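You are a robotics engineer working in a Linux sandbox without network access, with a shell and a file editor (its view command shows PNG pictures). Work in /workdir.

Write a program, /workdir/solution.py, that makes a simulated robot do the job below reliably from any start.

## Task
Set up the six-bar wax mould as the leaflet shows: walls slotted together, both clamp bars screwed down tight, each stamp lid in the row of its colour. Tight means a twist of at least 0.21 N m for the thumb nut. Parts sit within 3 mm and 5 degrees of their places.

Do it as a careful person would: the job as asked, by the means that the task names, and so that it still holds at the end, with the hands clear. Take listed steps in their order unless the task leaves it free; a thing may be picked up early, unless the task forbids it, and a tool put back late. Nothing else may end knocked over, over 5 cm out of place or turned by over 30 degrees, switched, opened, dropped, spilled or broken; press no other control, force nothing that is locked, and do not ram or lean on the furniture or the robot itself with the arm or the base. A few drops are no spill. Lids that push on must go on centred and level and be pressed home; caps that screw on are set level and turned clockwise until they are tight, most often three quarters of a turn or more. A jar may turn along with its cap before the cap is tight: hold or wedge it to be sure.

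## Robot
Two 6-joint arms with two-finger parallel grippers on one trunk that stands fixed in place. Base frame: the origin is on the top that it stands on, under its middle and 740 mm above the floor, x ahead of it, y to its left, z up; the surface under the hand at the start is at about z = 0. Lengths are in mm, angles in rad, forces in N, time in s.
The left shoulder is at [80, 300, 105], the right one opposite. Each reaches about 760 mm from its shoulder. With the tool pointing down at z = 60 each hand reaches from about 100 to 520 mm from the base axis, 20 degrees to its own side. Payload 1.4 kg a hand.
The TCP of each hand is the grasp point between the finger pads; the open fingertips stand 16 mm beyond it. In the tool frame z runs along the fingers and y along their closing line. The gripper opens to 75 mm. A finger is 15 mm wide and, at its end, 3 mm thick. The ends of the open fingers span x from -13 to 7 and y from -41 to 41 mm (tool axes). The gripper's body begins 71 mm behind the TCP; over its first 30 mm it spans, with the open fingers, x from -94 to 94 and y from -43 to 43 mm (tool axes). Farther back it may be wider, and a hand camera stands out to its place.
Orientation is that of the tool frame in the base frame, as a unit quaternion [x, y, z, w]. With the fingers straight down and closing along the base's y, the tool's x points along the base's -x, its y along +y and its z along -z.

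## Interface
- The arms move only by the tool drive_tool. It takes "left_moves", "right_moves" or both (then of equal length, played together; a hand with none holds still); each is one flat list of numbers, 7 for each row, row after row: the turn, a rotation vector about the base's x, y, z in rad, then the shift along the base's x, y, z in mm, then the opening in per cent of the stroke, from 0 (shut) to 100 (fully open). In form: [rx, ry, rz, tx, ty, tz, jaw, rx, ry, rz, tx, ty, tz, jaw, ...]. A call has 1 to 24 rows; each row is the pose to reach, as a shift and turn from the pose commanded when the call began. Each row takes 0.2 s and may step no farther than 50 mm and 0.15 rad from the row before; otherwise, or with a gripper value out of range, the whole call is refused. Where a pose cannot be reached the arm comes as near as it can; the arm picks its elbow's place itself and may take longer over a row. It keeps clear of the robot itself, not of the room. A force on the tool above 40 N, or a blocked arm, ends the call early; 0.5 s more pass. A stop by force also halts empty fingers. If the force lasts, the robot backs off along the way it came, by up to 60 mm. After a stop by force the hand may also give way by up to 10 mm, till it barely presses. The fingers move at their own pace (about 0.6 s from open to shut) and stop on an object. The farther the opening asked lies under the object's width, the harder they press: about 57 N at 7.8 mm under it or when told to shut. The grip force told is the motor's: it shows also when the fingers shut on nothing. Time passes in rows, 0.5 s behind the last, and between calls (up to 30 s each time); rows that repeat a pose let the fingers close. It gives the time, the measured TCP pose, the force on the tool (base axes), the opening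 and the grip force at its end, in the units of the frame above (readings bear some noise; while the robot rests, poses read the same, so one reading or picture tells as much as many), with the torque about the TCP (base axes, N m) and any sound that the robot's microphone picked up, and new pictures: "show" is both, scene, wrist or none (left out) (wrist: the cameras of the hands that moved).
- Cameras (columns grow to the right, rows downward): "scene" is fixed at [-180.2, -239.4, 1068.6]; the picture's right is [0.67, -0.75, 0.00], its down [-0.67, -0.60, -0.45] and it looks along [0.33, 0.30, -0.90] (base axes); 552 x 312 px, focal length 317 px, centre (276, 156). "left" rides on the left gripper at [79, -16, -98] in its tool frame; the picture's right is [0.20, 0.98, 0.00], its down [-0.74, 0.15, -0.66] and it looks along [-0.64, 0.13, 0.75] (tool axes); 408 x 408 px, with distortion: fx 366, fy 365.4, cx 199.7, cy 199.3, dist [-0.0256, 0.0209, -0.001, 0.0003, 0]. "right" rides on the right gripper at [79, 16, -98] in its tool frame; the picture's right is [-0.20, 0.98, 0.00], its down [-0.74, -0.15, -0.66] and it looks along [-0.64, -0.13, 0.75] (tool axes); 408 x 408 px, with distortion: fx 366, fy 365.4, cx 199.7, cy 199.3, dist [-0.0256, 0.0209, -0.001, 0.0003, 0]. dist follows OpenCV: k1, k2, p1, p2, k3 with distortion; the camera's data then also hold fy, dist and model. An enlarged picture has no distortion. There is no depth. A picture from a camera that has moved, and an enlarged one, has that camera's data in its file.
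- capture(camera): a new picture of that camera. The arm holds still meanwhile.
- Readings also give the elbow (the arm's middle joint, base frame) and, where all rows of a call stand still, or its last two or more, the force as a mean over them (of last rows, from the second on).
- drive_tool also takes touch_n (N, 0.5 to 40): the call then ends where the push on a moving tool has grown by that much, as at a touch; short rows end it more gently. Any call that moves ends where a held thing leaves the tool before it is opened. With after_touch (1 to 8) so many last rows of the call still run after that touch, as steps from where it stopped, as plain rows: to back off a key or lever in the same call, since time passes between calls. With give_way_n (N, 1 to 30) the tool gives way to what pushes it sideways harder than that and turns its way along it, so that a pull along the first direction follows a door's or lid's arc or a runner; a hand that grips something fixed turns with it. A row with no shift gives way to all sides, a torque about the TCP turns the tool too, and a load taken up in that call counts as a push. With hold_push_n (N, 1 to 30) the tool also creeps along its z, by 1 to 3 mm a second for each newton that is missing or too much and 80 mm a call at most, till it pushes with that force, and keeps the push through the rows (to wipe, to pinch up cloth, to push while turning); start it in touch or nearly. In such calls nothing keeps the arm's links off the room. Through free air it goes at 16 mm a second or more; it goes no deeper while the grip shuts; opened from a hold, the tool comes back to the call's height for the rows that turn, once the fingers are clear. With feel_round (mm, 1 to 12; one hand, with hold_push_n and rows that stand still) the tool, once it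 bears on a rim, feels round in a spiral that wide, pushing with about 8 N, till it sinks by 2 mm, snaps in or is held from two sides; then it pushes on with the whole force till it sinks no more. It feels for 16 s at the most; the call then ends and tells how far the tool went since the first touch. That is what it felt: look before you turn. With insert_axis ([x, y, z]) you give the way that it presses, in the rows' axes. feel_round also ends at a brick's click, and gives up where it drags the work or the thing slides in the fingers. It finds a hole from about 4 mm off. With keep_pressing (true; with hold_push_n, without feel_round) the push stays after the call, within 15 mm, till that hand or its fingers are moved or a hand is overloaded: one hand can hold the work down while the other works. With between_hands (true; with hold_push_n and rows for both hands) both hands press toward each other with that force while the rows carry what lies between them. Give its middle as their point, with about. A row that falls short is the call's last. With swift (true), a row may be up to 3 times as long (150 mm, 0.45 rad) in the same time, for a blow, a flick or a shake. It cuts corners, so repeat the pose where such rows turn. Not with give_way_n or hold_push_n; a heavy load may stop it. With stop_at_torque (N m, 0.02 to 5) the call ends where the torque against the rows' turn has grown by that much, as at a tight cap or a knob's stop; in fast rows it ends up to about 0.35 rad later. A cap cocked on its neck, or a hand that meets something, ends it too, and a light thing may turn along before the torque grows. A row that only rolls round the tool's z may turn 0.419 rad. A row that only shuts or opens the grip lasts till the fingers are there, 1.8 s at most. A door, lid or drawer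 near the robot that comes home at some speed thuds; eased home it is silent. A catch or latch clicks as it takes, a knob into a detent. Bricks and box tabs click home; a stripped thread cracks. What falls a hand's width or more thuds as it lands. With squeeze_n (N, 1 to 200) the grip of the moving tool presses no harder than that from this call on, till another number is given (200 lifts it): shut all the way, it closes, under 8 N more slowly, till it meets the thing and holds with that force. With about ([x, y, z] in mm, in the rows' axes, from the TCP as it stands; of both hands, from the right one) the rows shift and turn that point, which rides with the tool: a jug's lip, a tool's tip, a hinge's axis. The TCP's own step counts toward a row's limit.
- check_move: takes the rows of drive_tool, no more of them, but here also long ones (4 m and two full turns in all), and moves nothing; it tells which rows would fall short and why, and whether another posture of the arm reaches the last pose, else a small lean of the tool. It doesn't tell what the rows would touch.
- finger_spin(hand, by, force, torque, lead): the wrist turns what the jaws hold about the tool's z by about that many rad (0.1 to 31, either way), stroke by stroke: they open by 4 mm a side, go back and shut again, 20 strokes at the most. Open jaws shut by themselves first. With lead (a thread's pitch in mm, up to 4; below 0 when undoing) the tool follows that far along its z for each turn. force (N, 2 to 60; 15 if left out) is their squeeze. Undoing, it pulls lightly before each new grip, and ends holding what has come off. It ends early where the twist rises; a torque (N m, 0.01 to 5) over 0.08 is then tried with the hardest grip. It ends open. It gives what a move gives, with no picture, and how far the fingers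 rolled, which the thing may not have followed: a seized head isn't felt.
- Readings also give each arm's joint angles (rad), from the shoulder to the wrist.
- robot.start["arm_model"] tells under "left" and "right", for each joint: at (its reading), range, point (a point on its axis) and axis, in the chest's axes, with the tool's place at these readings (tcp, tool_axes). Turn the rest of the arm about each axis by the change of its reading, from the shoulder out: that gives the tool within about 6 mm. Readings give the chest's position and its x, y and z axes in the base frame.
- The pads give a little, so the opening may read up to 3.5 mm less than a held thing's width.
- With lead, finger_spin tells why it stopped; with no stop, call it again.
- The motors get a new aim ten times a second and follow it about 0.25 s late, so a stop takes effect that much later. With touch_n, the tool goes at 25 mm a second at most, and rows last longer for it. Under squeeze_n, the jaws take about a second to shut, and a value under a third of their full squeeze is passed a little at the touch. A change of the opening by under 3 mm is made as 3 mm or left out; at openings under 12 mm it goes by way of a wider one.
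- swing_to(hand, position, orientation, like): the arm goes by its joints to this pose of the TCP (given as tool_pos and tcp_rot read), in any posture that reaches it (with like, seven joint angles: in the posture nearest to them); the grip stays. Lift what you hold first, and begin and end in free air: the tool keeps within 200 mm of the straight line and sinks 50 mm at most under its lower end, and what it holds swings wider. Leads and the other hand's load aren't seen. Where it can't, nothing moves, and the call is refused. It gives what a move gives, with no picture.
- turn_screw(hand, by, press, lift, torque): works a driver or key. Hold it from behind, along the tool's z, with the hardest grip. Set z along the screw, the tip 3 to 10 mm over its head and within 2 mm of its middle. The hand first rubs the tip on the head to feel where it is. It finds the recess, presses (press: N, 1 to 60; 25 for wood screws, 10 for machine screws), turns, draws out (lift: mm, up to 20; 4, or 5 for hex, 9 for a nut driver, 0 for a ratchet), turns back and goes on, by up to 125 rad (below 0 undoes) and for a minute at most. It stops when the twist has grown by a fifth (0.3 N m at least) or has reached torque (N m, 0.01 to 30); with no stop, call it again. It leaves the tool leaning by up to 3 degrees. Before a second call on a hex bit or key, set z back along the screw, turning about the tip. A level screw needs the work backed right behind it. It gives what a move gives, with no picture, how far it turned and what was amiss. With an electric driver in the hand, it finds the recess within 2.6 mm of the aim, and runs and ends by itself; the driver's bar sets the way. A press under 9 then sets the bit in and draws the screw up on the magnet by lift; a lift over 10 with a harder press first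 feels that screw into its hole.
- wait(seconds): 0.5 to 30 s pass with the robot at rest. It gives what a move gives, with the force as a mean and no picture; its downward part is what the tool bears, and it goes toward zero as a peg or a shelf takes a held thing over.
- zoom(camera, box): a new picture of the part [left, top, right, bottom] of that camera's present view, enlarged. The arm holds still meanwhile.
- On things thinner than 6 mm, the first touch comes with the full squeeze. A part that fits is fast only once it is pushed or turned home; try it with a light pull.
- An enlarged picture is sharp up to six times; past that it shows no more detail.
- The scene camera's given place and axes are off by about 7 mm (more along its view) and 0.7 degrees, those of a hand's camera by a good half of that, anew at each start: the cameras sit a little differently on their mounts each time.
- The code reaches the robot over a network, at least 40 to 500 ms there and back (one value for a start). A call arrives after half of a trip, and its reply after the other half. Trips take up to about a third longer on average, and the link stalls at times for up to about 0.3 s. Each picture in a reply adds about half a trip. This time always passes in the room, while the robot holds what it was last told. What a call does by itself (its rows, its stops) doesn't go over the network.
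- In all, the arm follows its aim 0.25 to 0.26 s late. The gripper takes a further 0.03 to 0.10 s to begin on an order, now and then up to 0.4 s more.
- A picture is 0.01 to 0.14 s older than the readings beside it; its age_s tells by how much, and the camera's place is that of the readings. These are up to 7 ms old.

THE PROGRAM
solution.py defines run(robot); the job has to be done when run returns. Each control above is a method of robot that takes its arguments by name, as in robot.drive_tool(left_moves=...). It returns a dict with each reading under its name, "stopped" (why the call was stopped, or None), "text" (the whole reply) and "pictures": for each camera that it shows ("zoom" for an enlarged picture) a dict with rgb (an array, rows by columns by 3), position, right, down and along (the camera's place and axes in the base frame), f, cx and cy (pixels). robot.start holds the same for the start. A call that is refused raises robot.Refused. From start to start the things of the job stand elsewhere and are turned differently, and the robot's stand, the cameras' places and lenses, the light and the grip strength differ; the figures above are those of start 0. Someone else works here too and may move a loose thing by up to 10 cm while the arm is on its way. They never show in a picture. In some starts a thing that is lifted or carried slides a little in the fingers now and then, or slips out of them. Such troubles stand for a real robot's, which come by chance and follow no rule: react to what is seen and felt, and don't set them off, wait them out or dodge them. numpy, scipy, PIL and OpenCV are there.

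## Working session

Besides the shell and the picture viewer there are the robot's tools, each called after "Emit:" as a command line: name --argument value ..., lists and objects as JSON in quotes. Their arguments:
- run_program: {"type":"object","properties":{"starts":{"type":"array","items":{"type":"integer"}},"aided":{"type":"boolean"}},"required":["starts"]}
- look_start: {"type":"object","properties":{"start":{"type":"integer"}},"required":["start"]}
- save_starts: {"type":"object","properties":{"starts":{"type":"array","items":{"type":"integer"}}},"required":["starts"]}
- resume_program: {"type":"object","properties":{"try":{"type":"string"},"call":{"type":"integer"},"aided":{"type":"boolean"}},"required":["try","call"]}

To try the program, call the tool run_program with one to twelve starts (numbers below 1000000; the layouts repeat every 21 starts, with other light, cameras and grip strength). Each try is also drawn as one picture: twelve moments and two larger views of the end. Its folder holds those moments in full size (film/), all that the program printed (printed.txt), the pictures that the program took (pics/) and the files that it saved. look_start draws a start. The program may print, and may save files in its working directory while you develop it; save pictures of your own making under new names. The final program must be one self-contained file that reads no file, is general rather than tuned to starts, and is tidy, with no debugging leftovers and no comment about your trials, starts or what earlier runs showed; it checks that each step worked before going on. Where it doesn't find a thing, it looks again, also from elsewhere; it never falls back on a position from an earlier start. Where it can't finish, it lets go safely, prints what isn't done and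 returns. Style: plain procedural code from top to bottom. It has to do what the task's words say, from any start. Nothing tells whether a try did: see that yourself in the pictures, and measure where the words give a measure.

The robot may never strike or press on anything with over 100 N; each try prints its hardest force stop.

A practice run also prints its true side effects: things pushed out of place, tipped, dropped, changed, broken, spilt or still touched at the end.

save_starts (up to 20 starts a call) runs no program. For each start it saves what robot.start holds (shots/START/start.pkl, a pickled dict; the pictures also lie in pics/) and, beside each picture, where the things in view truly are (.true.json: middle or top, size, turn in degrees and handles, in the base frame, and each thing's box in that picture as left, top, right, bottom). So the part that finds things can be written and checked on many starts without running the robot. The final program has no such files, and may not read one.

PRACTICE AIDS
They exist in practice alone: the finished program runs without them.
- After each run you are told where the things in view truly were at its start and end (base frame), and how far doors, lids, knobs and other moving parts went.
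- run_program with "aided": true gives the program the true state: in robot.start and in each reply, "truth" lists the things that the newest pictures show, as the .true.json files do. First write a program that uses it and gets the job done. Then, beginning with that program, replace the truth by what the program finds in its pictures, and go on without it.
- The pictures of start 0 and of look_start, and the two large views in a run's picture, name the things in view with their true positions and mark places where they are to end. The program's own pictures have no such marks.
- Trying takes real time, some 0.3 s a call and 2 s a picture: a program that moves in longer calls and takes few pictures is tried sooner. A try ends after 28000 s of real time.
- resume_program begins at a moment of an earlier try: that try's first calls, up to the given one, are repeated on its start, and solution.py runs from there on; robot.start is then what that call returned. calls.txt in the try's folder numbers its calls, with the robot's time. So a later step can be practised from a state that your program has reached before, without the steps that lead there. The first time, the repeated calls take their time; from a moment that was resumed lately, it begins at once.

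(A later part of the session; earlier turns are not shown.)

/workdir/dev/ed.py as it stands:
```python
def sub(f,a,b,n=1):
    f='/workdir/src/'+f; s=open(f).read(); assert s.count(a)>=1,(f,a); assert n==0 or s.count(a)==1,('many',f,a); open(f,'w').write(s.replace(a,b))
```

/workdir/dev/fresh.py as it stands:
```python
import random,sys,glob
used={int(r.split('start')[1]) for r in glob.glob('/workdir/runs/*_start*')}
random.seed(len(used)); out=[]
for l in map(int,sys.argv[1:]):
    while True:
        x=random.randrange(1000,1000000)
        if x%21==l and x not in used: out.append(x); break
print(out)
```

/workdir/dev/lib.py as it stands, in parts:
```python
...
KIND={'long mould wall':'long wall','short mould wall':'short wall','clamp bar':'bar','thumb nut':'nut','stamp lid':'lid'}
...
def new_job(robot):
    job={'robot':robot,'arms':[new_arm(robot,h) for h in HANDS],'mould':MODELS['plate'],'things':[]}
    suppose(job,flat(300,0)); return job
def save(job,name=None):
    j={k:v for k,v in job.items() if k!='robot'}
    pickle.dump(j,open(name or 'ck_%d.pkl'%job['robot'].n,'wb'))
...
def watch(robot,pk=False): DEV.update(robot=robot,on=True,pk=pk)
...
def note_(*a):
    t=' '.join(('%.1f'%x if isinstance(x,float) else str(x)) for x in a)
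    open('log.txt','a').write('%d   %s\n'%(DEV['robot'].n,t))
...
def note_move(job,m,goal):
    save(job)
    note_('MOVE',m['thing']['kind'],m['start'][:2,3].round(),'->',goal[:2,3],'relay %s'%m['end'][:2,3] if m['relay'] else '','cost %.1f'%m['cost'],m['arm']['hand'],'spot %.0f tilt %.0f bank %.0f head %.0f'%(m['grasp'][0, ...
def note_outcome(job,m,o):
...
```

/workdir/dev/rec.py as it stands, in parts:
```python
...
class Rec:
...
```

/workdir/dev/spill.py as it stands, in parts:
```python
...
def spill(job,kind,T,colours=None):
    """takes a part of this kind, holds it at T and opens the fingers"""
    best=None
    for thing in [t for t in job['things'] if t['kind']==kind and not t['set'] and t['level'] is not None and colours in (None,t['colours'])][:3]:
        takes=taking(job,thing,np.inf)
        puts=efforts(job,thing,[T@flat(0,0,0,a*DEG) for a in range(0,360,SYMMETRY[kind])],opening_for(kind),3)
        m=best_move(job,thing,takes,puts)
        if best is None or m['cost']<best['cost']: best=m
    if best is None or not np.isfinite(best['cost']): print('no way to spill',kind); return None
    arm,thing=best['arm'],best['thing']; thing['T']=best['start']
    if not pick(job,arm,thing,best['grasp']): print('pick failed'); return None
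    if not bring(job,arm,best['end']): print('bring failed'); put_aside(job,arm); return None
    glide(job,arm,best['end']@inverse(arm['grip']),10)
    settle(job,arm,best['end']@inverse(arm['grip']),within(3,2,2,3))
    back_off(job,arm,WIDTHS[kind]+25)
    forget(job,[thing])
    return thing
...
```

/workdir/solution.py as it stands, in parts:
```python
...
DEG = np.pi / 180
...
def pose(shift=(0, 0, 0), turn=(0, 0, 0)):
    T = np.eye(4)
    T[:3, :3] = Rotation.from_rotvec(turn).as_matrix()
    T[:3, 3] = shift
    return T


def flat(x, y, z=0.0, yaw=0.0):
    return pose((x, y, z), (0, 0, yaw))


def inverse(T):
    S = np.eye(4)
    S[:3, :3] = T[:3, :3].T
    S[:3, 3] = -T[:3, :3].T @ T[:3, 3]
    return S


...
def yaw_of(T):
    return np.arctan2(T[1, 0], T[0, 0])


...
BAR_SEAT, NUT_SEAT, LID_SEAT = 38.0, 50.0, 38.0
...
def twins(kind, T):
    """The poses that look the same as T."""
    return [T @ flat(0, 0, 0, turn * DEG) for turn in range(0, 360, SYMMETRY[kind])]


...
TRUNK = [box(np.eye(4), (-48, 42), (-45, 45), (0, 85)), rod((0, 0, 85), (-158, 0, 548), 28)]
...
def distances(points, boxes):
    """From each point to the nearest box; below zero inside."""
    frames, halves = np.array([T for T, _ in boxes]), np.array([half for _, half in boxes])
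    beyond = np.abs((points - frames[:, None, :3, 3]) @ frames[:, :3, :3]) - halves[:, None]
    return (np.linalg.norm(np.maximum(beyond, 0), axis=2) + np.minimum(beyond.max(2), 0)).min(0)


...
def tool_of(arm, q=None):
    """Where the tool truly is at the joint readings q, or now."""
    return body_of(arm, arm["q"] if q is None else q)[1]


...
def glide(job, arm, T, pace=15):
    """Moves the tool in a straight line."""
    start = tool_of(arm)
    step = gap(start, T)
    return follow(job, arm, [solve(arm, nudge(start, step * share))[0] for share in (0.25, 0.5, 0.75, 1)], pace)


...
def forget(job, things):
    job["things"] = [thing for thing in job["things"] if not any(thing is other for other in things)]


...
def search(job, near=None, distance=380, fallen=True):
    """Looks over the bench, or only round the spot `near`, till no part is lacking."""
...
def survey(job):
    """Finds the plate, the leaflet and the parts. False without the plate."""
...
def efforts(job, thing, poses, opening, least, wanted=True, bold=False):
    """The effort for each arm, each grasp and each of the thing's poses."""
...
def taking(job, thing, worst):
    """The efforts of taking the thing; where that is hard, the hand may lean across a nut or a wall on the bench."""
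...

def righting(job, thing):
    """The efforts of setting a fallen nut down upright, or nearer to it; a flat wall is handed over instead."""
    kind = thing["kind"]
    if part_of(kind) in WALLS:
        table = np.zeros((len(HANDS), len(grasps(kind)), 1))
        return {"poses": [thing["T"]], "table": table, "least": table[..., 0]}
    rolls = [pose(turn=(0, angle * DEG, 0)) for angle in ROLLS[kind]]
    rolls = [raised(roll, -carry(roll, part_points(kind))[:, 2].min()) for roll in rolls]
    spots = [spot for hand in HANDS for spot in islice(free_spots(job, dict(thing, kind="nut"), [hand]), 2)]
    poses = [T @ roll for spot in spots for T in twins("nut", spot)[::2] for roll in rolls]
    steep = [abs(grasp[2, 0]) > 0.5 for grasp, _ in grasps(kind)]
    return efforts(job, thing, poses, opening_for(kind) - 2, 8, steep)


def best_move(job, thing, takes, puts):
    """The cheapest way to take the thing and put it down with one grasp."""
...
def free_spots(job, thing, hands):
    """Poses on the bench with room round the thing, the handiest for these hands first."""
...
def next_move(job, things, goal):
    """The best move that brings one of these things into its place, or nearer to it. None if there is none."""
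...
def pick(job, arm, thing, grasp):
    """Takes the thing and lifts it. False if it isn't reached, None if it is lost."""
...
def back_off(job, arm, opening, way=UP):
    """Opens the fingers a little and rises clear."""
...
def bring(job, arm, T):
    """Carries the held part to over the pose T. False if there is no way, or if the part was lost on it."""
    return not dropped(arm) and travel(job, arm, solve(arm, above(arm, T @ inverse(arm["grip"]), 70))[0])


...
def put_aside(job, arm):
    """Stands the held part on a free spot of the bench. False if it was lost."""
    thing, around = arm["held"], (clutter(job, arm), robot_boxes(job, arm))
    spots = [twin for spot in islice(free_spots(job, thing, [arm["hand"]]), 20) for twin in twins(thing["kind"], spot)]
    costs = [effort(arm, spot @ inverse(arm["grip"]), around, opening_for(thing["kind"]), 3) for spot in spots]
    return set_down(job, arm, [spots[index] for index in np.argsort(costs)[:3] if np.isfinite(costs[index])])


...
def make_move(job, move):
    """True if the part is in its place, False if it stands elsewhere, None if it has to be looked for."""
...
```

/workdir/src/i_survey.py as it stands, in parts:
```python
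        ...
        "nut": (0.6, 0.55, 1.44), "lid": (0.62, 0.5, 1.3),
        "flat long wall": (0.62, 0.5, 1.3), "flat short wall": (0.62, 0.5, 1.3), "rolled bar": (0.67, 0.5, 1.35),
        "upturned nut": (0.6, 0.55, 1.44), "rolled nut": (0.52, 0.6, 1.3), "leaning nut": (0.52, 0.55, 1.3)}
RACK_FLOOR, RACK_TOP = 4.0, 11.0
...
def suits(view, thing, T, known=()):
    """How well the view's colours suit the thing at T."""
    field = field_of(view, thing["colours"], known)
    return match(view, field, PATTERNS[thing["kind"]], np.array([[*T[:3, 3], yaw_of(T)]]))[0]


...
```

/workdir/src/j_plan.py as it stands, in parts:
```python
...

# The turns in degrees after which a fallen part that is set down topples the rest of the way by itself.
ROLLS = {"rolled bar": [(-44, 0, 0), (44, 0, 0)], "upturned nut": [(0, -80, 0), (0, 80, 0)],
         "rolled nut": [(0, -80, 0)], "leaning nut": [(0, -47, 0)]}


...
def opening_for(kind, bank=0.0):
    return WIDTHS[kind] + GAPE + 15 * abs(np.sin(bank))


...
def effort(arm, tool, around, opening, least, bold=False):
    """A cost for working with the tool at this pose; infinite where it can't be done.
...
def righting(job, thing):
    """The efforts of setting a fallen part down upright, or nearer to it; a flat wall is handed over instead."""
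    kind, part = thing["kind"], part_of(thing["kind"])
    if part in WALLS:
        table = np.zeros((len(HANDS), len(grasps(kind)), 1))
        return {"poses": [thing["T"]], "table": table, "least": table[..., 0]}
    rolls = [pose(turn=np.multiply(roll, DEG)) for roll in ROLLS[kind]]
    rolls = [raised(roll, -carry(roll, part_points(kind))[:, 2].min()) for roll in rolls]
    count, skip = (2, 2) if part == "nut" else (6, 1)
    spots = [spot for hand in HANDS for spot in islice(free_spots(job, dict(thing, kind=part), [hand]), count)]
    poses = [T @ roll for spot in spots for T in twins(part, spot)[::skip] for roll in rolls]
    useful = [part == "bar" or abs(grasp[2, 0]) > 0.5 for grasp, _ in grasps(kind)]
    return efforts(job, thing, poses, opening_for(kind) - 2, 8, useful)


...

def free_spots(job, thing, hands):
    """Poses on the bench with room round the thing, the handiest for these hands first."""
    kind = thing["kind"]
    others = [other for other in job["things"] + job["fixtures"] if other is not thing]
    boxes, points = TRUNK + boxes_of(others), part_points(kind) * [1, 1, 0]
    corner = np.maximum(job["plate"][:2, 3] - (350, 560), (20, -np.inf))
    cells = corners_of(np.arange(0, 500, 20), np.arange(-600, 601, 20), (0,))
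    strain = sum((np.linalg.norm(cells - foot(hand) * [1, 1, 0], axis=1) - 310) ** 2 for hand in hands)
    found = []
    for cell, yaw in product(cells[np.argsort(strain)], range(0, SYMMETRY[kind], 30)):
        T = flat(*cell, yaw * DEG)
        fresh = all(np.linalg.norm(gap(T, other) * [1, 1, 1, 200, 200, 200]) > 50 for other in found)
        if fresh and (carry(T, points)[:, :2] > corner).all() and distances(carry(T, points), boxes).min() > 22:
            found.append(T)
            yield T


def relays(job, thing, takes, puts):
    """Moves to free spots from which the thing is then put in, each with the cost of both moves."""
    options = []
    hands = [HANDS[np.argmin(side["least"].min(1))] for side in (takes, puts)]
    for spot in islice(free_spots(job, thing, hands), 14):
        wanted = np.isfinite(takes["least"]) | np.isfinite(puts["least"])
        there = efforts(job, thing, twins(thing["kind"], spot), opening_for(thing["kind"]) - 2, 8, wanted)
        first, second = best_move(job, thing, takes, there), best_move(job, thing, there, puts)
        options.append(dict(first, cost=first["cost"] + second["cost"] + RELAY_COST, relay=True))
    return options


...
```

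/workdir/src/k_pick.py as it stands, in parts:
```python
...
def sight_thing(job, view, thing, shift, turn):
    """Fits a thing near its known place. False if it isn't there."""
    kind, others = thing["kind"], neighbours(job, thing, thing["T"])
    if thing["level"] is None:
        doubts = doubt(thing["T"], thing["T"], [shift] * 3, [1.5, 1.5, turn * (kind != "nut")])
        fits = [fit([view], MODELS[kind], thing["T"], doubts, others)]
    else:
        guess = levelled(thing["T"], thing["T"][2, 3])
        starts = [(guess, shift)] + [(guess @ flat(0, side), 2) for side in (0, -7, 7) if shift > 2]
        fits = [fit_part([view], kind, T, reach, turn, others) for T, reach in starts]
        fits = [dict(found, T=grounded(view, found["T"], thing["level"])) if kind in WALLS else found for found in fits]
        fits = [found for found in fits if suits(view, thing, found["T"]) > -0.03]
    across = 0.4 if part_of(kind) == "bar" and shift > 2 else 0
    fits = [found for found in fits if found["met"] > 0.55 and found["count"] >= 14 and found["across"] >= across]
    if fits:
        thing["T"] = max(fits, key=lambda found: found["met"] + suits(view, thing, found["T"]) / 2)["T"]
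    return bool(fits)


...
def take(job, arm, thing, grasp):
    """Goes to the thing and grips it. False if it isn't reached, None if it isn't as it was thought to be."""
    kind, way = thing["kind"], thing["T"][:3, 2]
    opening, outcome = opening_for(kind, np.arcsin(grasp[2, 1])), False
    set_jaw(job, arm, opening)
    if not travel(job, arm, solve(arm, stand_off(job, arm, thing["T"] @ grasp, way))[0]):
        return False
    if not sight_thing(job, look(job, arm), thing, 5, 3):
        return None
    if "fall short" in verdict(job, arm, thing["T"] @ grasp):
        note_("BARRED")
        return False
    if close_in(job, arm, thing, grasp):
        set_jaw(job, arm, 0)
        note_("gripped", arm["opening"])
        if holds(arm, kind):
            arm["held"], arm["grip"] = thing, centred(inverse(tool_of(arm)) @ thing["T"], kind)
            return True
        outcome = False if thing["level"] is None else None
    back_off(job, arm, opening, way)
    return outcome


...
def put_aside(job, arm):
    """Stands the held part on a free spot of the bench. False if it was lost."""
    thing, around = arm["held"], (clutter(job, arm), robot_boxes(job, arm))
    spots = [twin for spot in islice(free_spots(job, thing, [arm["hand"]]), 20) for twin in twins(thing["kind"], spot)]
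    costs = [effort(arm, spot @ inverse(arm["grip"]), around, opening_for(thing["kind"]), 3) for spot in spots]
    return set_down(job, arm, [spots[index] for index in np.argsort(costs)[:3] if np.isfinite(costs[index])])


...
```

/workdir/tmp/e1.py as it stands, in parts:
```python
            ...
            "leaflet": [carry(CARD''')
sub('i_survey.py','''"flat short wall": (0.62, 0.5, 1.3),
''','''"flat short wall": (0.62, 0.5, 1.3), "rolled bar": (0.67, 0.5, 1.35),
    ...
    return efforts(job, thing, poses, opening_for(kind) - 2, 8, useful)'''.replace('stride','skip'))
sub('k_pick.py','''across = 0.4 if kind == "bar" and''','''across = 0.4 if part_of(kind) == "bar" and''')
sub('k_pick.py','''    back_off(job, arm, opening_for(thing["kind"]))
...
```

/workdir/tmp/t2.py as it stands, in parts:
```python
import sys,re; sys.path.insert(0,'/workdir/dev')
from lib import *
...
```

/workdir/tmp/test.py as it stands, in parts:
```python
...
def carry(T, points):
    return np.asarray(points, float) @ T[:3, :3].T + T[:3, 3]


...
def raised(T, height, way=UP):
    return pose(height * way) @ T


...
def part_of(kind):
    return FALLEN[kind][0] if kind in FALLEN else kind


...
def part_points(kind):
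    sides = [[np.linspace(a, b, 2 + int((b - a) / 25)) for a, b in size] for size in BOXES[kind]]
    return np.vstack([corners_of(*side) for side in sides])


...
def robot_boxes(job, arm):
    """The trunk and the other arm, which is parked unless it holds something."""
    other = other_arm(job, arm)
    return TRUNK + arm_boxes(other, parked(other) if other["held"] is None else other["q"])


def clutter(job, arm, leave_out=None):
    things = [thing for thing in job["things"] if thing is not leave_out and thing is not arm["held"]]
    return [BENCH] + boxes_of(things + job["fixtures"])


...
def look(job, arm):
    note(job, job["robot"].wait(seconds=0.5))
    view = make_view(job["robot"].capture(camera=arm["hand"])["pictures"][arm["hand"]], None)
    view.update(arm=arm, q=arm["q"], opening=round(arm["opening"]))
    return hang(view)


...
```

```bash
cd /workdir && cat > dev/rollbar.py <<'EOF'
import sys; sys.path.insert(0,'/workdir/dev')
import lib
from lib import *
from rec import Rec
GOAL=flat(78,0,BAR_SEAT,90*DEG)
def truth(job,p): 
    c=[(x['centre'],x['yaw'],x['tilt']) for x in job['robot'].seen if KIND.get(x['name'])=='bar']
    return min(c,key=lambda x:np.linalg.norm(np.array(x[0][:2])-p[:2]),default=None)
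def refind(job,th):
    p=th['T'][:3,3]*[1,1,0]; forget(job,[th]); n=len(job['things']); search(job,p)
    if len(job['things'])==n: print(job['robot'].n,'  NOT FOUND',truth(job,p)); return None
    t=job['things'][-1]; print(job['robot'].n,'  found',t['kind'],t['T'][:3,3].round(),'%.0f'%(yaw_of(t['T'])/DEG),t['level'],'truth',truth(job,t['T'][:3,3])); save(job)
    return t
def right(job,t):
    for _ in range(4):
        if t is None or t['kind']=='bar': return t
        m=next_move(job,[t],GOAL)
        if m is None: print('  no move'); return None
        note_move(job,m,GOAL); o=make_move(job,m); print(job['robot'].n,'  righting',o,'cost %.1f'%m['cost'],m['end'][:3,3].round())
        if o is None: t=refind(job,t)
    return t
def put_at(job,th,turns,height,opening,skip=0):
    takes=taking(job,th,np.inf)
    spots=list(islice(free_spots(job,dict(th,kind='bar'),['left']),skip,skip+5))+list(islice(free_spots(job,dict(th,kind='bar'),['right']),skip,skip+3))
    poses=[t@pose((0,0,height),(a*DEG,0,0)) for sp in spots for t in twins('bar',sp) for a in turns]
    m=best_move(job,th,takes,efforts(job,th,poses,opening,3))
    if not np.isfinite(m['cost']): print('no way'); return False
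    arm=m['arm']; th['T']=m['start']; note_move(job,m,GOAL)
    if not pick(job,arm,th,m['grasp']): print('pick failed'); return True
    if not bring(job,arm,m['end']): print('bring failed'); put_aside(job,arm); return True
    glide(job,arm,m['end']@inverse(arm['grip']),10)
    back_off(job,arm,opening,-tool_of(arm)[:3,2]); return True
def run(robot):
    robot=Rec(robot); watch(robot,True); job=new_job(robot); survey(job); save(job,'ck_0.pkl')
    th=max([t for t in job['things'] if t['kind']=='bar'],key=lambda t:distances(t['T'][None,:3,3],TRUNK)[0])
    for k,(a,h) in enumerate(((62,30),(70,38),(55,30))):
        if th is None or not put_at(job,th,(a,-a),h,36,2*k): break
        th=refind(job,th)
        if th is not None and th['kind']!='bar':
            right(job,th); break
EOF
cp dev/rollbar.py solution.py; python3 dev/fresh.py 1 3 5 7 9 11 13
```

```text
[196603, 347385, 960083, 306775, 279624, 521189, 57763]
```

Emit:
run_program --starts '[10056,196603,347385,960083,306775,279624,521189,57763]' --aided true

```text
start 10056: the program ran to its end; ended at 395 s after 243 calls; force stops 0; side effects: none; picture: runs/088_start10056/film.png
truly, at the start (base frame, mm): long mould wall middle [376.0, 512.0, 21.0], turned 0.0 degrees; long mould wall middle [376.0, 548.0, 21.0], turned 0.0 degrees; long mould wall middle [376.0, 584.0, 21.0], turned 0.0 degrees; short mould wall middle [376.0, 620.0, 18.0], turned 0.0 degrees; short mould wall middle [464.0, 842.0, 14.0], turned 131.0 degrees; short mould wall middle [376.0, 692.0, 18.0], turned 0.0 degrees; short mould wall middle [376.0, 728.0, 18.0], turned 0.0 degrees; clamp bar middle [126.0, 467.0, 6.0], turned -175.0 degrees; clamp bar middle [254.0, 237.0, 6.0], turned 95.0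 degrees; stamp lid middle [511.0, -16.0, 16.0], turned 6.0 degrees; stamp lid middle [231.0, -161.0, 16.0], turned -156.0 degrees; stamp lid middle [353.0, -154.0, 16.0], turned -73.0 degrees; stamp lid middle [230.0, -13.0, 16.0], turned -38.0 degrees; stamp lid middle [134.0, 126.0, 16.0], turned -109.0 degrees; stamp lid middle [644.0, -59.0, 16.0], turned 139.0 degrees; thumb nut middle [339.0, 25.0, 9.0], turned 130.0 degrees
truly, at the end (base frame, mm): long mould wall middle [376.0, 512.0, 21.0], turned 0.0 degrees; long mould wall middle [376.0, 548.0, 21.0], turned 0.0 degrees; long mould wall middle [376.0, 584.0, 21.0], turned 0.0 degrees; short mould wall middle [376.0, 620.0, 18.0], turned 0.0 degrees; short mould wall middle [464.0, 842.0, 14.0], turned 131.0 degrees; short mould wall middle [376.0, 692.0, 18.0], turned 0.0 degrees; short mould wall middle [376.0, 728.0, 18.0], turned 0.0 degrees; clamp bar middle [126.0, 467.0, 6.0], turned -175.0 degrees; clamp bar middle [440.0, -98.0, 6.0], turned 151.0 degrees; stamp lid middle [511.0, -16.0, 16.0], turned 6.0 degrees; stamp lid middle [231.0, -161.0, 16.0], turned -156.0 degrees; stamp lid middle [353.0, -154.0, 16.0], turned -73.0 degrees; stamp lid middle [230.0, -13.0, 16.0], turned -38.0 degrees; stamp lid middle [134.0, 126.0, 16.0], turned -109.0 degrees; stamp lid middle [644.0, -59.0, 16.0], turned 139.0 degrees; thumb nut middle [339.0, 25.0, 9.0], turned 130.0 degrees
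200   found bar [ 418. -246.    0.] -1 0.0 truth ([418.0, -241.0, 6.0], 179.0, 0)
pick failed
218   found bar [ 375. -279.    0.] -1 0.0 truth ([377.0, -278.0, 6.0], 179.0, 0)
243   found bar [439. -98.   0.] -29 0.0 truth ([440.0, -98.0, 6.0], 151.0, 0)

start 196603: the program ran to its end; ended at 452 s after 270 calls; force stops 0; side effects: none; picture: runs/088_start196603/film.png
truly, at the start (base frame, mm): long mould wall middle [376.0, 212.0, 21.0], turned 0.0 degrees; long mould wall middle [376.0, 248.0, 21.0], turned 0.0 degrees; long mould wall middle [376.0, 284.0, 21.0], turned 0.0 degrees; short mould wall middle [376.0, 320.0, 18.0], turned 0.0 degrees; short mould wall middle [376.0, 356.0, 18.0], turned 0.0 degrees; short mould wall middle [304.0, 490.0, 14.0], turned -155.0 degrees; short mould wall middle [376.0, 428.0, 18.0], turned 0.0 degrees; clamp bar middle [113.0, 40.0, 6.0], turned 97.0 degrees; clamp bar middle [225.0, 31.0, 6.0], turned -88.0 degrees; stamp lid middle [485.0, -266.0, 16.0], turned -89.0 degrees; stamp lid middle [441.0, -428.0, 16.0], turned 63.0 degrees; stamp lid middle [221.0, -476.0, 16.0], turned 85.0 degrees; stamp lid middle [175.0, -173.0, 16.0], turned -11.0 degrees; stamp lid middle [405.0, -294.0, 16.0], turned -95.0 degrees; stamp lid middle [582.0, -349.0, 16.0], turned 72.0 degrees; thumb nut middle [230.0, -260.0, 9.0], turned -27.0 degrees
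truly, at the end (base frame, mm): long mould wall middle [376.0, 212.0, 21.0], turned 0.0 degrees; long mould wall middle [376.0, 248.0, 21.0], turned 0.0 degrees; long mould wall middle [376.0, 284.0, 21.0], turned 0.0 degrees; short mould wall middle [376.0, 320.0, 18.0], turned 0.0 degrees; short mould wall middle [376.0, 356.0, 18.0], turned 0.0 degrees; short mould wall middle [304.0, 490.0, 14.0], turned -155.0 degrees; short mould wall middle [376.0, 428.0, 18.0], turned 0.0 degrees; clamp bar middle [113.0, 40.0, 6.0], turned 97.0 degrees; clamp bar middle [145.0, 520.0, 6.0], turned 90.0 degrees; stamp lid middle [485.0, -266.0, 16.0], turned -89.0 degrees; stamp lid middle [441.0, -428.0, 16.0], turned 63.0 degrees; stamp lid middle [221.0, -476.0, 16.0], turned 85.0 degrees; stamp lid middle [175.0, -173.0, 16.0], turned -11.0 degrees; stamp lid middle [405.0, -294.0, 16.0], turned -95.0 degrees; stamp lid middle [582.0, -349.0, 16.0], turned 72.0 degrees; thumb nut middle [230.0, -260.0, 9.0], turned -27.0 degrees
214   found bar [200. 585.   0.] 30 0.0 truth ([202.0, 589.0, 6.0], 30.0, 0)
242   found bar [352. 607.   0.] 31 0.0 truth ([355.0, 608.0, 6.0], 30.0, 0)
270   found bar [145. 519.   0.] -90 0.0 truth ([145.0, 520.0, 6.0], 90.0, 0)

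start 347385: the program ran to its end; ended at 604 s after 355 calls; force stops 0; side effects: none; picture: runs/088_start347385/film.png
truly, at the start (base frame, mm): long mould wall middle [376.0, 412.0, 21.0], turned 0.0 degrees; long mould wall middle [376.0, 448.0, 21.0], turned 0.0 degrees; long mould wall middle [376.0, 484.0, 21.0], turned 0.0 degrees; short mould wall middle [437.0, 698.0, 14.0], turned 168.0 degrees; short mould wall middle [376.0, 556.0, 18.0], turned 0.0 degrees; short mould wall middle [376.0, 592.0, 18.0], turned 0.0 degrees; short mould wall middle [376.0, 628.0, 18.0], turned 0.0 degrees; clamp bar middle [206.0, 195.0, 6.0], turned -91.0 degrees; clamp bar middle [261.0, 136.0, 6.0], turned -87.0 degrees; stamp lid middle [501.0, -60.0, 16.0], turned -110.0 degrees; stamp lid middle [197.0, -259.0, 16.0], turned -112.0 degrees; stamp lid middle [374.0, -191.0, 16.0], turned -105.0 degrees; stamp lid middle [193.0, -129.0, 16.0], turned -148.0 degrees; stamp lid middle [362.0, -41.0, 16.0], turned -111.0 degrees; stamp lid middle [540.0, -205.0, 16.0], turned 159.0 degrees; thumb nut middle [199.0, -28.0, 9.0], turned -54.0 degrees
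truly, at the end (base frame, mm): long mould wall middle [376.0, 412.0, 21.0], turned 0.0 degrees; long mould wall middle [376.0, 448.0, 21.0], turned 0.0 degrees; long mould wall middle [376.0, 484.0, 21.0], turned 0.0 degrees; short mould wall middle [437.0, 698.0, 14.0], turned 168.0 degrees; short mould wall middle [376.0, 556.0, 18.0], turned 0.0 degrees; short mould wall middle [376.0, 592.0, 18.0], turned 0.0 degrees; short mould wall middle [376.0, 628.0, 18.0], turned 0.0 degrees; clamp bar middle [206.0, 195.0, 6.0], turned -91.0 degrees; clamp bar middle [286.0, -345.0, 6.0], turned 180.0 degrees; stamp lid middle [501.0, -60.0, 16.0], turned -110.0 degrees; stamp lid middle [197.0, -259.0, 16.0], turned -112.0 degrees; stamp lid middle [374.0, -191.0, 16.0], turned -105.0 degrees; stamp lid middle [193.0, -129.0, 16.0], turned -148.0 degrees; stamp lid middle [362.0, -41.0, 16.0], turned -111.0 degrees; stamp lid middle [540.0, -205.0, 16.0], turned 159.0 degrees; thumb nut middle [199.0, -28.0, 9.0], turned -54.0 degrees
294   found bar [189. 559.   0.] 90 0.0 truth ([191.0, 553.0, 6.0], 90.0, 0)
326   found bar [154. 540.   0.] -91 0.0 truth ([154.0, 535.0, 6.0], 89.0, 0)
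355   found bar [ 281. -348.    0.] 0 0.0 truth ([286.0, -345.0, 6.0], 180.0, 0)

start 960083: the program ran to its end; ended at 467 s after 275 calls; force stops 0; side effects: none; picture: runs/088_start960083/film.png
truly, at the start (base frame, mm): long mould wall middle [376.0, 212.0, 21.0], turned 0.0 degrees; long mould wall middle [376.0, 248.0, 21.0], turned 0.0 degrees; long mould wall middle [376.0, 284.0, 21.0], turned 0.0 degrees; short mould wall middle [376.0, 320.0, 18.0], turned 0.0 degrees; short mould wall middle [376.0, 356.0, 18.0], turned 0.0 degrees; short mould wall middle [376.0, 392.0, 18.0], turned 0.0 degrees; clamp bar middle [134.0, 58.0, 6.0], turned 98.0 degrees; clamp bar middle [262.0, -17.0, 6.0], turned -91.0 degrees; stamp lid middle [598.0, -287.0, 16.0], turned 47.0 degrees; stamp lid middle [324.0, -483.0, 16.0], turned 160.0 degrees; stamp lid middle [422.0, -386.0, 16.0], turned -2.0 degrees; stamp lid middle [323.0, -230.0, 16.0], turned 146.0 degrees; stamp lid middle [461.0, -257.0, 16.0], turned -120.0 degrees; stamp lid middle [482.0, -492.0, 16.0], turned -176.0 degrees; thumb nut middle [234.0, -316.0, 9.0], turned -130.0 degrees; thumb nut middle [365.0, -324.0, 9.0], turned 176.0 degrees
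truly, at the end (base frame, mm): long mould wall middle [376.0, 212.0, 21.0], turned 0.0 degrees; long mould wall middle [376.0, 248.0, 21.0], turned 0.0 degrees; long mould wall middle [376.0, 284.0, 21.0], turned 0.0 degrees; short mould wall middle [376.0, 320.0, 18.0], turned 0.0 degrees; short mould wall middle [376.0, 356.0, 18.0], turned 0.0 degrees; short mould wall middle [376.0, 392.0, 18.0], turned 0.0 degrees; short mould wall middle [309.0, 551.0, 14.0], turned -154.0 degrees; clamp bar middle [134.0, 58.0, 6.0], turned 98.0 degrees; clamp bar middle [400.0, 484.0, 6.0], turned 0.0 degrees; stamp lid middle [598.0, -287.0, 16.0], turned 47.0 degrees; stamp lid middle [324.0, -483.0, 16.0], turned 160.0 degrees; stamp lid middle [323.0, -230.0, 16.0], turned 146.0 degrees; stamp lid middle [461.0, -257.0, 16.0], turned -120.0 degrees; thumb nut middle [234.0, -316.0, 9.0], turned -130.0 degrees
222   found bar [140. 580.   0.] 61 0.0 truth ([137.0, 580.0, 6.0], 61.0, 0)
248   found bar [251. -36.   0.] 90 0.0 truth ([248.0, -37.0, 6.0], -90.0, 0)
275   found bar [399. 487.   0.] -1 0.0 truth ([400.0, 484.0, 6.0], 0.0, 0)

start 306775: the program ran to its end; ended at 518 s after 273 calls; force stops 0; side effects: none; picture: runs/088_start306775/film.png
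truly, at the start (base frame, mm): long mould wall middle [376.0, 212.0, 21.0], turned 0.0 degrees; long mould wall middle [376.0, 248.0, 21.0], turned 0.0 degrees; long mould wall middle [376.0, 284.0, 21.0], turned 0.0 degrees; short mould wall middle [484.0, 503.0, 14.0], turned 173.0 degrees; short mould wall middle [376.0, 356.0, 18.0], turned 0.0 degrees; short mould wall middle [376.0, 392.0, 18.0], turned 0.0 degrees; short mould wall middle [376.0, 428.0, 18.0], turned 0.0 degrees; clamp bar middle [177.0, 27.0, 6.0], turned -90.0 degrees; clamp bar middle [245.0, 2.0, 6.0], turned -93.0 degrees; stamp lid middle [303.0, -252.0, 16.0], turned 63.0 degrees; stamp lid middle [187.0, -395.0, 16.0], turned 67.0 degrees; stamp lid middle [375.0, -374.0, 16.0], turned -76.0 degrees; stamp lid middle [148.0, -203.0, 16.0], turned 2.0 degrees; stamp lid middle [460.0, -259.0, 16.0], turned -30.0 degrees; stamp lid middle [549.0, -398.0, 16.0], turned -26.0 degrees; thumb nut middle [303.0, -367.0, 9.0], turned 84.0 degrees
truly, at the end (base frame, mm): long mould wall middle [376.0, 212.0, 21.0], turned 0.0 degrees; long mould wall middle [376.0, 248.0, 21.0], turned 0.0 degrees; long mould wall middle [376.0, 284.0, 21.0], turned 0.0 degrees; short mould wall middle [484.0, 503.0, 14.0], turned 173.0 degrees; short mould wall middle [376.0, 356.0, 18.0], turned 0.0 degrees; short mould wall middle [376.0, 392.0, 18.0], turned 0.0 degrees; short mould wall middle [376.0, 428.0, 18.0], turned 0.0 degrees; clamp bar middle [177.0, 27.0, 6.0], turned -90.0 degrees; clamp bar middle [363.0, -466.0, 6.0], turned 180.0 degrees; stamp lid middle [303.0, -252.0, 16.0], turned 63.0 degrees; stamp lid middle [187.0, -395.0, 16.0], turned 67.0 degrees; stamp lid middle [375.0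, -374.0, 16.0], turned -76.0 degrees; stamp lid middle [148.0, -203.0, 16.0], turned 2.0 degrees; stamp lid middle [460.0, -259.0, 16.0], turned -30.0 degrees; stamp lid middle [549.0, -398.0, 16.0], turned -26.0 degrees; thumb nut middle [303.0, -367.0, 9.0], turned 84.0 degrees
222   found rolled bar [ 276. -539.    0.] -0 0.0 truth ([280.0, -536.0, 10.0], -180.0, 90)
235 STOPPED drive_tool stopped in row 5 (right hand): the held thing left the tool; the commanded pose is now the measured one
237   righting None cost 1.1 [240. -40.   4.]
244   found rolled bar [ 274. -538.    0.] -0 0.0 truth ([278.0, -534.0, 10.0], -180.0, 90)
266   righting None cost 1.3 [ 360. -480.    4.]
273   found bar [ 363. -468.    0.] -1 0.0 truth ([363.0, -466.0, 6.0], 180.0, 0)

start 279624: the program ran to its end; ended at 619 s after 352 calls; force stops 0; side effects: none; picture: runs/088_start279624/film.png
truly, at the start (base frame, mm): long mould wall middle [376.0, 212.0, 21.0], turned 0.0 degrees; long mould wall middle [376.0, 248.0, 21.0], turned 0.0 degrees; long mould wall middle [376.0, 284.0, 21.0], turned 0.0 degrees; short mould wall middle [376.0, 320.0, 18.0], turned 0.0 degrees; short mould wall middle [147.0, 155.0, 14.0], turned 73.0 degrees; short mould wall middle [376.0, 392.0, 18.0], turned 0.0 degrees; short mould wall middle [376.0, 428.0, 18.0], turned 0.0 degrees; clamp bar middle [215.0, 22.0, 6.0], turned -90.0 degrees; clamp bar middle [262.0, 8.0, 6.0], turned -91.0 degrees; stamp lid middle [283.0, -416.0, 16.0], turned -177.0 degrees; stamp lid middle [162.0, -383.0, 16.0], turned -173.0 degrees; stamp lid middle [520.0, -389.0, 16.0], turned -75.0 degrees; stamp lid middle [257.0, -214.0, 16.0], turned -41.0 degrees; stamp lid middle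 [379.0, -235.0, 16.0], turned -88.0 degrees; stamp lid middle [529.0, -273.0, 16.0], turned 91.0 degrees; thumb nut middle [58.0, -173.0, 9.0], turned -145.0 degrees
truly, at the end (base frame, mm): long mould wall middle [376.0, 212.0, 21.0], turned 0.0 degrees; long mould wall middle [376.0, 248.0, 21.0], turned 0.0 degrees; long mould wall middle [376.0, 284.0, 21.0], turned 0.0 degrees; short mould wall middle [376.0, 320.0, 18.0], turned 0.0 degrees; short mould wall middle [147.0, 155.0, 14.0], turned 73.0 degrees; short mould wall middle [378.0, 392.0, 18.0], turned 0.0 degrees; short mould wall middle [376.0, 428.0, 18.0], turned 0.0 degrees; clamp bar middle [215.0, 22.0, 6.0], turned -90.0 degrees; clamp bar middle [402.0, 601.0, 6.0], turned -31.0 degrees; stamp lid middle [162.0, -383.0, 16.0], turned -173.0 degrees; stamp lid middle [520.0, -389.0, 16.0], turned -75.0 degrees; stamp lid middle [257.0, -214.0, 16.0], turned -41.0 degrees; stamp lid middle [379.0, -235.0, 16.0], turned -88.0 degrees; stamp lid middle [529.0, -273.0, 16.0], turned 91.0 degrees; thumb nut middle [-14.0, -169.0, 9.0], turned -141.0 degrees; thumb nut middle [121.0, 22.0, 9.0], turned -90.0 degrees
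297   found bar [196. 585.   0.] 30 0.0 truth ([199.0, 583.0, 6.0], 30.0, 0)
325   found bar [190. 524.   0.] 30 0.0 truth ([195.0, 526.0, 6.0], 30.0, 0)
352   found bar [399. 604.   0.] -31 0.0 truth ([402.0, 601.0, 6.0], -31.0, 0)

start 521189: the program ran to its end; ended at 561 s after 274 calls; force stops 0; side effects: none; picture: runs/088_start521189/film.png
truly, at the start (base frame, mm): long mould wall middle [376.0, 212.0, 21.0], turned 0.0 degrees; long mould wall middle [376.0, 248.0, 21.0], turned 0.0 degrees; long mould wall middle [376.0, 284.0, 21.0], turned 0.0 degrees; short mould wall middle [346.0, 503.0, 14.0], turned -144.0 degrees; short mould wall middle [376.0, 356.0, 18.0], turned 0.0 degrees; short mould wall middle [376.0, 392.0, 18.0], turned 0.0 degrees; short mould wall middle [376.0, 428.0, 18.0], turned 0.0 degrees; clamp bar middle [109.0, 67.0, 6.0], turned -98.0 degrees; clamp bar middle [221.0, -10.0, 6.0], turned -103.0 degrees; stamp lid middle [498.0, -257.0, 16.0], turned -98.0 degrees; stamp lid middle [244.0, -432.0, 16.0], turned 156.0 degrees; stamp lid middle [486.0, -500.0, 16.0], turned -20.0 degrees; stamp lid middle [254.0, -243.0, 16.0], turned 14.0 degrees; stamp lid middle [407.0, -236.0, 16.0], turned -82.0 degrees; stamp lid middle [368.0, -369.0, 16.0], turned -42.0 degrees; thumb nut middle [116.0, -184.0, 9.0], turned 134.0 degrees
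truly, at the end (base frame, mm): long mould wall middle [376.0, 212.0, 21.0], turned 0.0 degrees; long mould wall middle [376.0, 248.0, 21.0], turned 0.0 degrees; long mould wall middle [376.0, 284.0, 21.0], turned 0.0 degrees; short mould wall middle [347.0, 503.0, 14.0], turned -144.0 degrees; short mould wall middle [376.0, 356.0, 18.0], turned 0.0 degrees; short mould wall middle [376.0, 392.0, 18.0], turned 0.0 degrees; short mould wall middle [376.0, 428.0, 18.0], turned 0.0 degrees; clamp bar middle [109.0, 67.0, 6.0], turned -98.0 degrees; clamp bar middle [237.0, 20.0, 6.0], turned -90.0 degrees; stamp lid middle [244.0, -432.0, 16.0], turned 156.0 degrees; stamp lid middle [486.0, -500.0, 16.0], turned -20.0 degrees; stamp lid middle [254.0, -243.0, 16.0], turned 14.0 degrees; stamp lid middle [407.0, -236.0, 16.0], turned -82.0 degrees; stamp lid middle [368.0, -369.0, 16.0], turned -42.0 degrees; thumb nut middle [235.0, -318.0, 9.0], turned 122.0 degrees; leaflet middle [655.0, 65.0, 133.0], turned -90.0 degrees
222   found bar [195. 578.   0.] 30 0.0 truth ([194.0, 576.0, 6.0], 30.0, 0)
248   found bar [196. 527.   0.] 28 0.0 truth ([195.0, 524.0, 6.0], 28.0, 0)
274   found bar [236.  20.   0.] 90 0.0 truth ([237.0, 20.0, 6.0], -90.0, 0)

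start 57763: the program crashed; ended at 324 s after 198 calls; force stops 0; side effects: none; picture: runs/088_start57763/film.png
truly, at the start (base frame, mm): long mould wall middle [326.0, 362.0, 21.0], turned 0.0 degrees; long mould wall middle [326.0, 398.0, 21.0], turned 0.0 degrees; long mould wall middle [326.0, 434.0, 21.0], turned 0.0 degrees; short mould wall middle [326.0, 470.0, 18.0], turned 0.0 degrees; short mould wall middle [326.0, 506.0, 18.0], turned 0.0 degrees; short mould wall middle [326.0, 542.0, 18.0], turned 0.0 degrees; short mould wall middle [170.0, 633.0, 14.0], turned -143.0 degrees; clamp bar middle [148.0, 162.0, 6.0], turned -86.0 degrees; clamp bar middle [205.0, 172.0, 6.0], turned -90.0 degrees; stamp lid middle [458.0, -129.0, 16.0], turned 146.0 degrees; stamp lid middle [37.0, -125.0, 16.0], turned 135.0 degrees; stamp lid middle [333.0, -358.0, 16.0], turned -166.0 degrees; stamp lid middle [336.0, -100.0, 16.0], turned 179.0 degrees; stamp lid middle [199.0, -122.0, 16.0], turned -151.0 degrees; stamp lid middle [467.0, -300.0, 16.0], turned 15.0 degrees; thumb nut middle [130.0, -25.0, 9.0], turned -113.0 degrees
truly, at the end (base frame, mm): long mould wall middle [326.0, 362.0, 21.0], turned 0.0 degrees; long mould wall middle [326.0, 398.0, 21.0], turned 0.0 degrees; long mould wall middle [326.0, 434.0, 21.0], turned 0.0 degrees; short mould wall middle [326.0, 470.0, 18.0], turned 0.0 degrees; short mould wall middle [326.0, 542.0, 18.0], turned 0.0 degrees; short mould wall middle [170.0, 633.0, 14.0], turned -143.0 degrees; clamp bar middle [148.0, 162.0, 6.0], turned -86.0 degrees; clamp bar middle [277.0, -222.0, 6.0], turned -1.0 degrees; stamp lid middle [458.0, -129.0, 16.0], turned 146.0 degrees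; stamp lid middle [37.0, -125.0, 16.0], turned 135.0 degrees; stamp lid middle [333.0, -358.0, 16.0], turned -166.0 degrees; stamp lid middle [336.0, -100.0, 16.0], turned 179.0 degrees; stamp lid middle [199.0, -122.0, 16.0], turned -151.0 degrees; stamp lid middle [467.0, -300.0, 16.0], turned 15.0 degrees; thumb nut middle [130.0, -25.0, 9.0], turned -113.0 degrees
192   found bar [ 277. -223.    0.] -1 0.0 truth ([277.0, -222.0, 6.0], -1.0, 0)
Traceback (most recent call last):
  File "solution.py", line 37, in run
    if th is None or not put_at(job,th,(a,-a),h,36,2*k): break
                         ~~~~~~^^^^^^^^^^^^^^^^^^^^^^^^
  File "solution.py", line 26, in put_at
    m=best_move(job,th,takes,efforts(job,th,poses,opening,3))
                             ~~~~~~~^^^^^^^^^^^^^^^^^^^^^^^^
  File "/workdir/src/j_plan.py", line 73, in efforts
    return {"poses": poses, "table": table, "least": table.min(2)}
                                                     ~~~~~~~~~^^^
ValueError: zero-size array to reduction operation minimum which has no identity
```

```bash
cd /workdir && awk '$1>=214' runs/088_start306775/log.txt | cut -c1-170 | head -50; grep -h "way up" runs/088_*/log.txt | cut -c1-100 | grep bar; ls runs/088_start306775/fits/*.jpg | awk -F/ '{print $4}' | awk -F_ '$1>=222' | tr '\n' ' '; awk '$1>=226 && $1<=237' runs/088_start306775/trace.txt | cut -c1-200
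```

```text
219   sighting rolled bar [ 275. -541.    4.] yaw 0 met 1.00 suit 0.83 loose 0.5
222   way up {'bar': np.float64(0.43), 'rolled bar': np.float64(0.96)}
222   found rolled bar [ 275.82 -539.33    0.  ] -0.3
222   MOVE rolled bar [ 276. -539.] -> [78.  0.]  cost 1.1 right spot -1 tilt -0 bank 0 head 360 t 45
234   gripped 11.8
235 STOPPED stopped in row 5 (right hand): the held thing left the tool; the commanded pose is now the measured one
235   SHORT stopped in row 5 (right hand): the held thing left the tool; the commanded pose is now the measured one [] [-0.75  0.25  1.54  1.28 -0.01  0.8 ] [-0.75  0.28 
241   sighting rolled bar [ 270. -537.   -0.] yaw -0 met 0.95 suit 0.73 loose 1.2
244   way up {'bar': np.float64(0.45), 'rolled bar': np.float64(0.98)}
244   found rolled bar [ 274.08 -537.73    0.  ] -0.4
244   MOVE rolled bar [ 274. -538.] -> [78.  0.]  cost 1.3 right spot -22 tilt 5 bank 0 head 360 t 66
257   gripped 11.5
270   sighting rolled bar [ 361. -475.   -3.] yaw -1 met 0.62 suit 0.79 loose 0.5
273   way up {'rolled bar': np.float64(0.5), 'bar': np.float64(0.97)}
273   found bar [ 363.01 -467.91    0.  ] -0.9
200   way up {'rolled bar': np.float64(0.96), 'bar': np.float64(0.96)}
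218   way up {'rolled bar': np.float64(0.62), 'bar': np.float64(0.98)}
243   way up {'rolled bar': np.float64(0.6), 'bar': np.float64(1.0)}
214   way up {'rolled bar': np.float64(0.51), 'bar': np.float64(0.82)}
242   way up {'rolled bar': np.float64(0.47), 'bar': np.float64(0.89)}
270   way up {'rolled bar': np.float64(0.59), 'bar': np.float64(0.75)}
297   way up {'rolled bar': np.float64(0.51), 'bar': np.float64(0.89)}
325   way up {'rolled bar': np.float64(0.56), 'bar': np.float64(0.94)}
352   way up {'bar': np.float64(0.89), 'rolled bar': np.float64(0.91)}
222   way up {'bar': np.float64(0.43), 'rolled bar': np.float64(0.96)}
244   way up {'bar': np.float64(0.45), 'rolled bar': np.float64(0.98)}
273   way up {'rolled bar': np.float64(0.5), 'bar': np.float64(0.97)}
266   way up {'rolled bar': np.float64(0.66), 'bar': np.float64(0.94)}
294   way up {'rolled bar': np.float64(0.72), 'bar': np.float64(0.96)}
326   way up {'rolled bar': np.float64(0.6), 'bar': np.float64(0.86)}
355   way up {'bar': np.float64(0.92), 'rolled bar': np.float64(0.93)}
222   way up {'rolled bar': np.float64(0.53), 'bar': np.float64(0.96)}
248   way up {'rolled bar': np.float64(0.54), 'bar': np.float64(0.95)}
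274   way up {'rolled bar': np.float64(0.51), 'bar': np.float64(0.95)}
192   way up {'rolled bar': np.float64(0.97), 'bar': np.float64(1.0)}
222   way up {'rolled bar': np.float64(0.54), 'bar': np.float64(0.96)}
248   way up {'rolled bar': np.float64(0.49), 'bar': np.float64(0.98)}
275   way up {'rolled bar': np.float64(0.51), 'bar': np.float64(1.0)}
0222_508_bar.jpg 0222_509_rolledbar.jpg 0226_510_rolledbar.jpg 0226_511_rolledbar.jpg 0226_512_rolledbar.jpg 0226_513_rolledbar.jpg 0230_514_rolledbar.jpg 0233_515_rolledbar.jpg 0241_516_bar.jpg 0241_517_rolledbar.jpg 0244_518_bar.jpg 0244_519_rolledbar.jpg 0248_520_rolledbar.jpg 0248_521_rolledbar.jpg 0248_522_rolledbar.jpg 0248_523_rolledbar.jpg 0252_524_rolledbar.jpg 0255_525_rolledbar.jpg 0261_526_rolledbar.jpg 0270_527_bar.jpg 0270_528_rolledbar.jpg 0273_529_bar.jpg 0273_530_rolledbar.jpg 228 rows 7 last [-0.011, 0.011, 0.014, -4.342, -0.439, -64.005, 32.0] F [-0.2, -1.0, 0.2] M [0.03, 0.02, -0.05] q [-0.761, 0.29, 0.0, 1.758, 1.042, 1.583, -0.792] jaw 23.9
231 rows 6 last [0.009, -0.005, 0.015, 3.47, 3.772, -28.357, 32.0] F [0.3, -0.6, 2.2] M [0.0, 0.05, -0.03] q [-0.756, 0.319, 0.0, 1.836, 0.93, 1.585, -0.794] jaw 23.9
234 rows 2 last [0.0, 0.0, 0.0, 0.0, 0.0, 0.0, 0.0] F [-2.1, 1.9, 1.2] M [-0.01, -0.13, -0.06] q [-0.756, 0.323, 0.0, 1.836, 0.932, 1.583, -0.794] jaw 11.8
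235 rows 9 last [-0.016, -0.017, -0.001, 1.102, -1.557, 99.706, 0.0] F [-0.5, -0.9, -0.2] M [0.01, 0.03, 0.02] q [-0.754, 0.276, 0.0, 1.698, 1.121, 1.583, -0.792] jaw 0.0
236 rows 2 last [0.0, 0.0, 0.0, 0.0, 0.0, 0.0, 32.0] F [0.0, -0.8, -0.7] M [0.01, -0.01, -0.01] q [-0.754, 0.276, 0.0, 1.698, 1.121, 1.583, -0.792] jaw 24.0
237 rows 9 last [0.007, 0.007, -0.0, 0.497, -0.915, 67.969, 32.0] F [-3.2, 3.2, -1.5] M [-0.04, -0.05, -0.01] q [-0.754, 0.264, 0.0, 1.442, 1.388, 1.583, -0.791] jaw 24.0
```

```bash
cd /workdir && cp src_087/i_survey.py src/i_survey.py && cat > tmp/e2.py <<'EOF'
import sys; sys.path.insert(0,'dev')
from ed import sub
sub('i_survey.py','''"flat short wall": (0.62, 0.5, 1.3),
''','''"flat short wall": (0.62, 0.5, 1.3), "rolled bar": (0.67, 0.5, 1.35),
''')
sub('j_plan.py','''# The turns in degrees after which a fallen part that is set down topples the rest of the way by itself.
ROLLS = {"rolled bar": [(-44, 0, 0), (44, 0, 0)], "upturned nut": [(0, -80, 0), (0, 80, 0)],
         "rolled nut": [(0, -80, 0)], "leaning nut": [(0, -47, 0)]}
''','''# How a fallen part is set down so that it topples the rest of the way by itself.
ROLLS = {kind: [pose(turn=(0, angle * DEG, 0)) for angle in angles]
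         for kind, angles in (("upturned nut", (-80, 80)), ("rolled nut", (-80,)), ("leaning nut", (-47,)))}
ROLLS["rolled bar"] = [pose((0, 14 * side, 0), (44 * DEG * side, 0, 0)) for side in (1, -1)]
''')
sub('j_plan.py','''    rolls = [pose(turn=np.multiply(roll, DEG)) for roll in ROLLS[kind]]
    rolls = [raised(roll, -carry(roll, part_points(kind))[:, 2].min()) for roll in rolls]
''','''    rolls = [raised(roll, -carry(roll, part_points(kind))[:, 2].min()) for roll in ROLLS[kind]]
''')
sub('j_plan.py','''islice(free_spots(job, dict(thing, kind=part), [hand]), count)]
    poses = [T @ roll for spot in spots for''','''islice(free_spots(job, thing, part, [hand]), count)]
    poses = [T @ roll for spot in spots or [thing["T"]] for''')
sub('j_plan.py','''def free_spots(job, thing, hands):
    """Poses on the bench with room round the thing, the handiest for these hands first."""
    kind = thing["kind"]
''','''def free_spots(job, thing, kind, hands):
    """Poses on the bench with room round the thing when it lies as this kind, the handiest for these hands first."""
''')
sub('j_plan.py','''free_spots(job, thing, hands), 14)''','''free_spots(job, thing, thing["kind"], hands), 14)''')
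sub('k_pick.py','''    thing, around = arm["held"], (clutter(job, arm), robot_boxes(job, arm))
    spots = [twin for spot in islice(free_spots(job, thing, [arm["hand"]]), 20) for twin in twins(thing["kind"], spot)]
    costs = [effort(arm, spot @ inverse(arm["grip"]), around, opening_for(thing["kind"]), 3) for spot in spots]
''','''    kind, around = arm["held"]["kind"], (clutter(job, arm), robot_boxes(job, arm))
    spots = [twin for spot in islice(free_spots(job, arm["held"], kind, [arm["hand"]]), 20) for twin in twins(kind, spot)]
    costs = [effort(arm, spot @ inverse(arm["grip"]), around, opening_for(kind), 3) for spot in spots]
'''.replace('''[twin for spot in islice(free_spots(job, arm["held"], kind, [arm["hand"]]), 20) for twin in twins''','''[T for spot in islice(free_spots(job, arm["held"], kind, [arm["hand"]]), 20) for T in twins'''))
sub('k_pick.py','''    """Fits a thing near its known place. False if it isn't there."""''','''    """Fits a thing near its known place. Returns how well, 0 if it isn't there."""''')
sub('k_pick.py','''    if fits:
        thing["T"] = max(fits, key=lambda found: found["met"] + suits(view, thing, found["T"]) / 2)["T"]
    return bool(fits)
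''','''    if not fits:
        return 0
    best = max(fits, key=lambda found: found["met"] + suits(view, thing, found["T"]) / 2)
    thing["T"] = best["T"]
    return best["met"]


def sight_first(job, view, thing):
    """Fits a thing from the hand's first stop over it, which also tells on which side a bar lies."""
    believed, options = dict(thing), []
    for kind in ("bar", "rolled bar") if part_of(thing["kind"]) == "bar" else (thing["kind"],):
        thing.update(believed, kind=kind)
        met = sight_thing(job, view, thing, 5, 3)
        options.append((met + 0.15 * (kind == believed["kind"]), met, dict(thing)))
    note_("first", [(option[2]["kind"], round(float(option[1]), 2)) for option in options])
    _, met, seen = max(options, key=lambda option: option[0])
    thing.update(seen)
    return met
''')
sub('k_pick.py','''    if not sight_thing(job, look(job, arm), thing, 5, 3):
        return None
    if "fall short" in verdict''','''    if not sight_first(job, look(job, arm), thing):
        return None
    if thing["kind"] != kind or "fall short" in verdict''')
EOF
python3 tmp/e2.py && python3 dev/build.py tmp/test.py; grep -n "free_spots" src/*.py; ls -d runs/*/fits | wc -l; ls runs/*/fits/*.pkl 2>/dev/null | cut -d/ -f2 | uniq -c | wc -l
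```

```text
unused: [] twice: ['MODELS', 'ROLLS']
2183 lines; longest 120
src/j_plan.py:149:    spots = [spot for hand in HANDS for spot in islice(free_spots(job, thing, part, [hand]), count)]
src/j_plan.py:165:def free_spots(job, thing, kind, hands):
src/j_plan.py:185:    for spot in islice(free_spots(job, thing, thing["kind"], hands), 14):
src/k_pick.py:184:    spots = [T for spot in islice(free_spots(job, arm["held"], kind, [arm["hand"]]), 20) for T in twins(kind, spot)]
167
34
```

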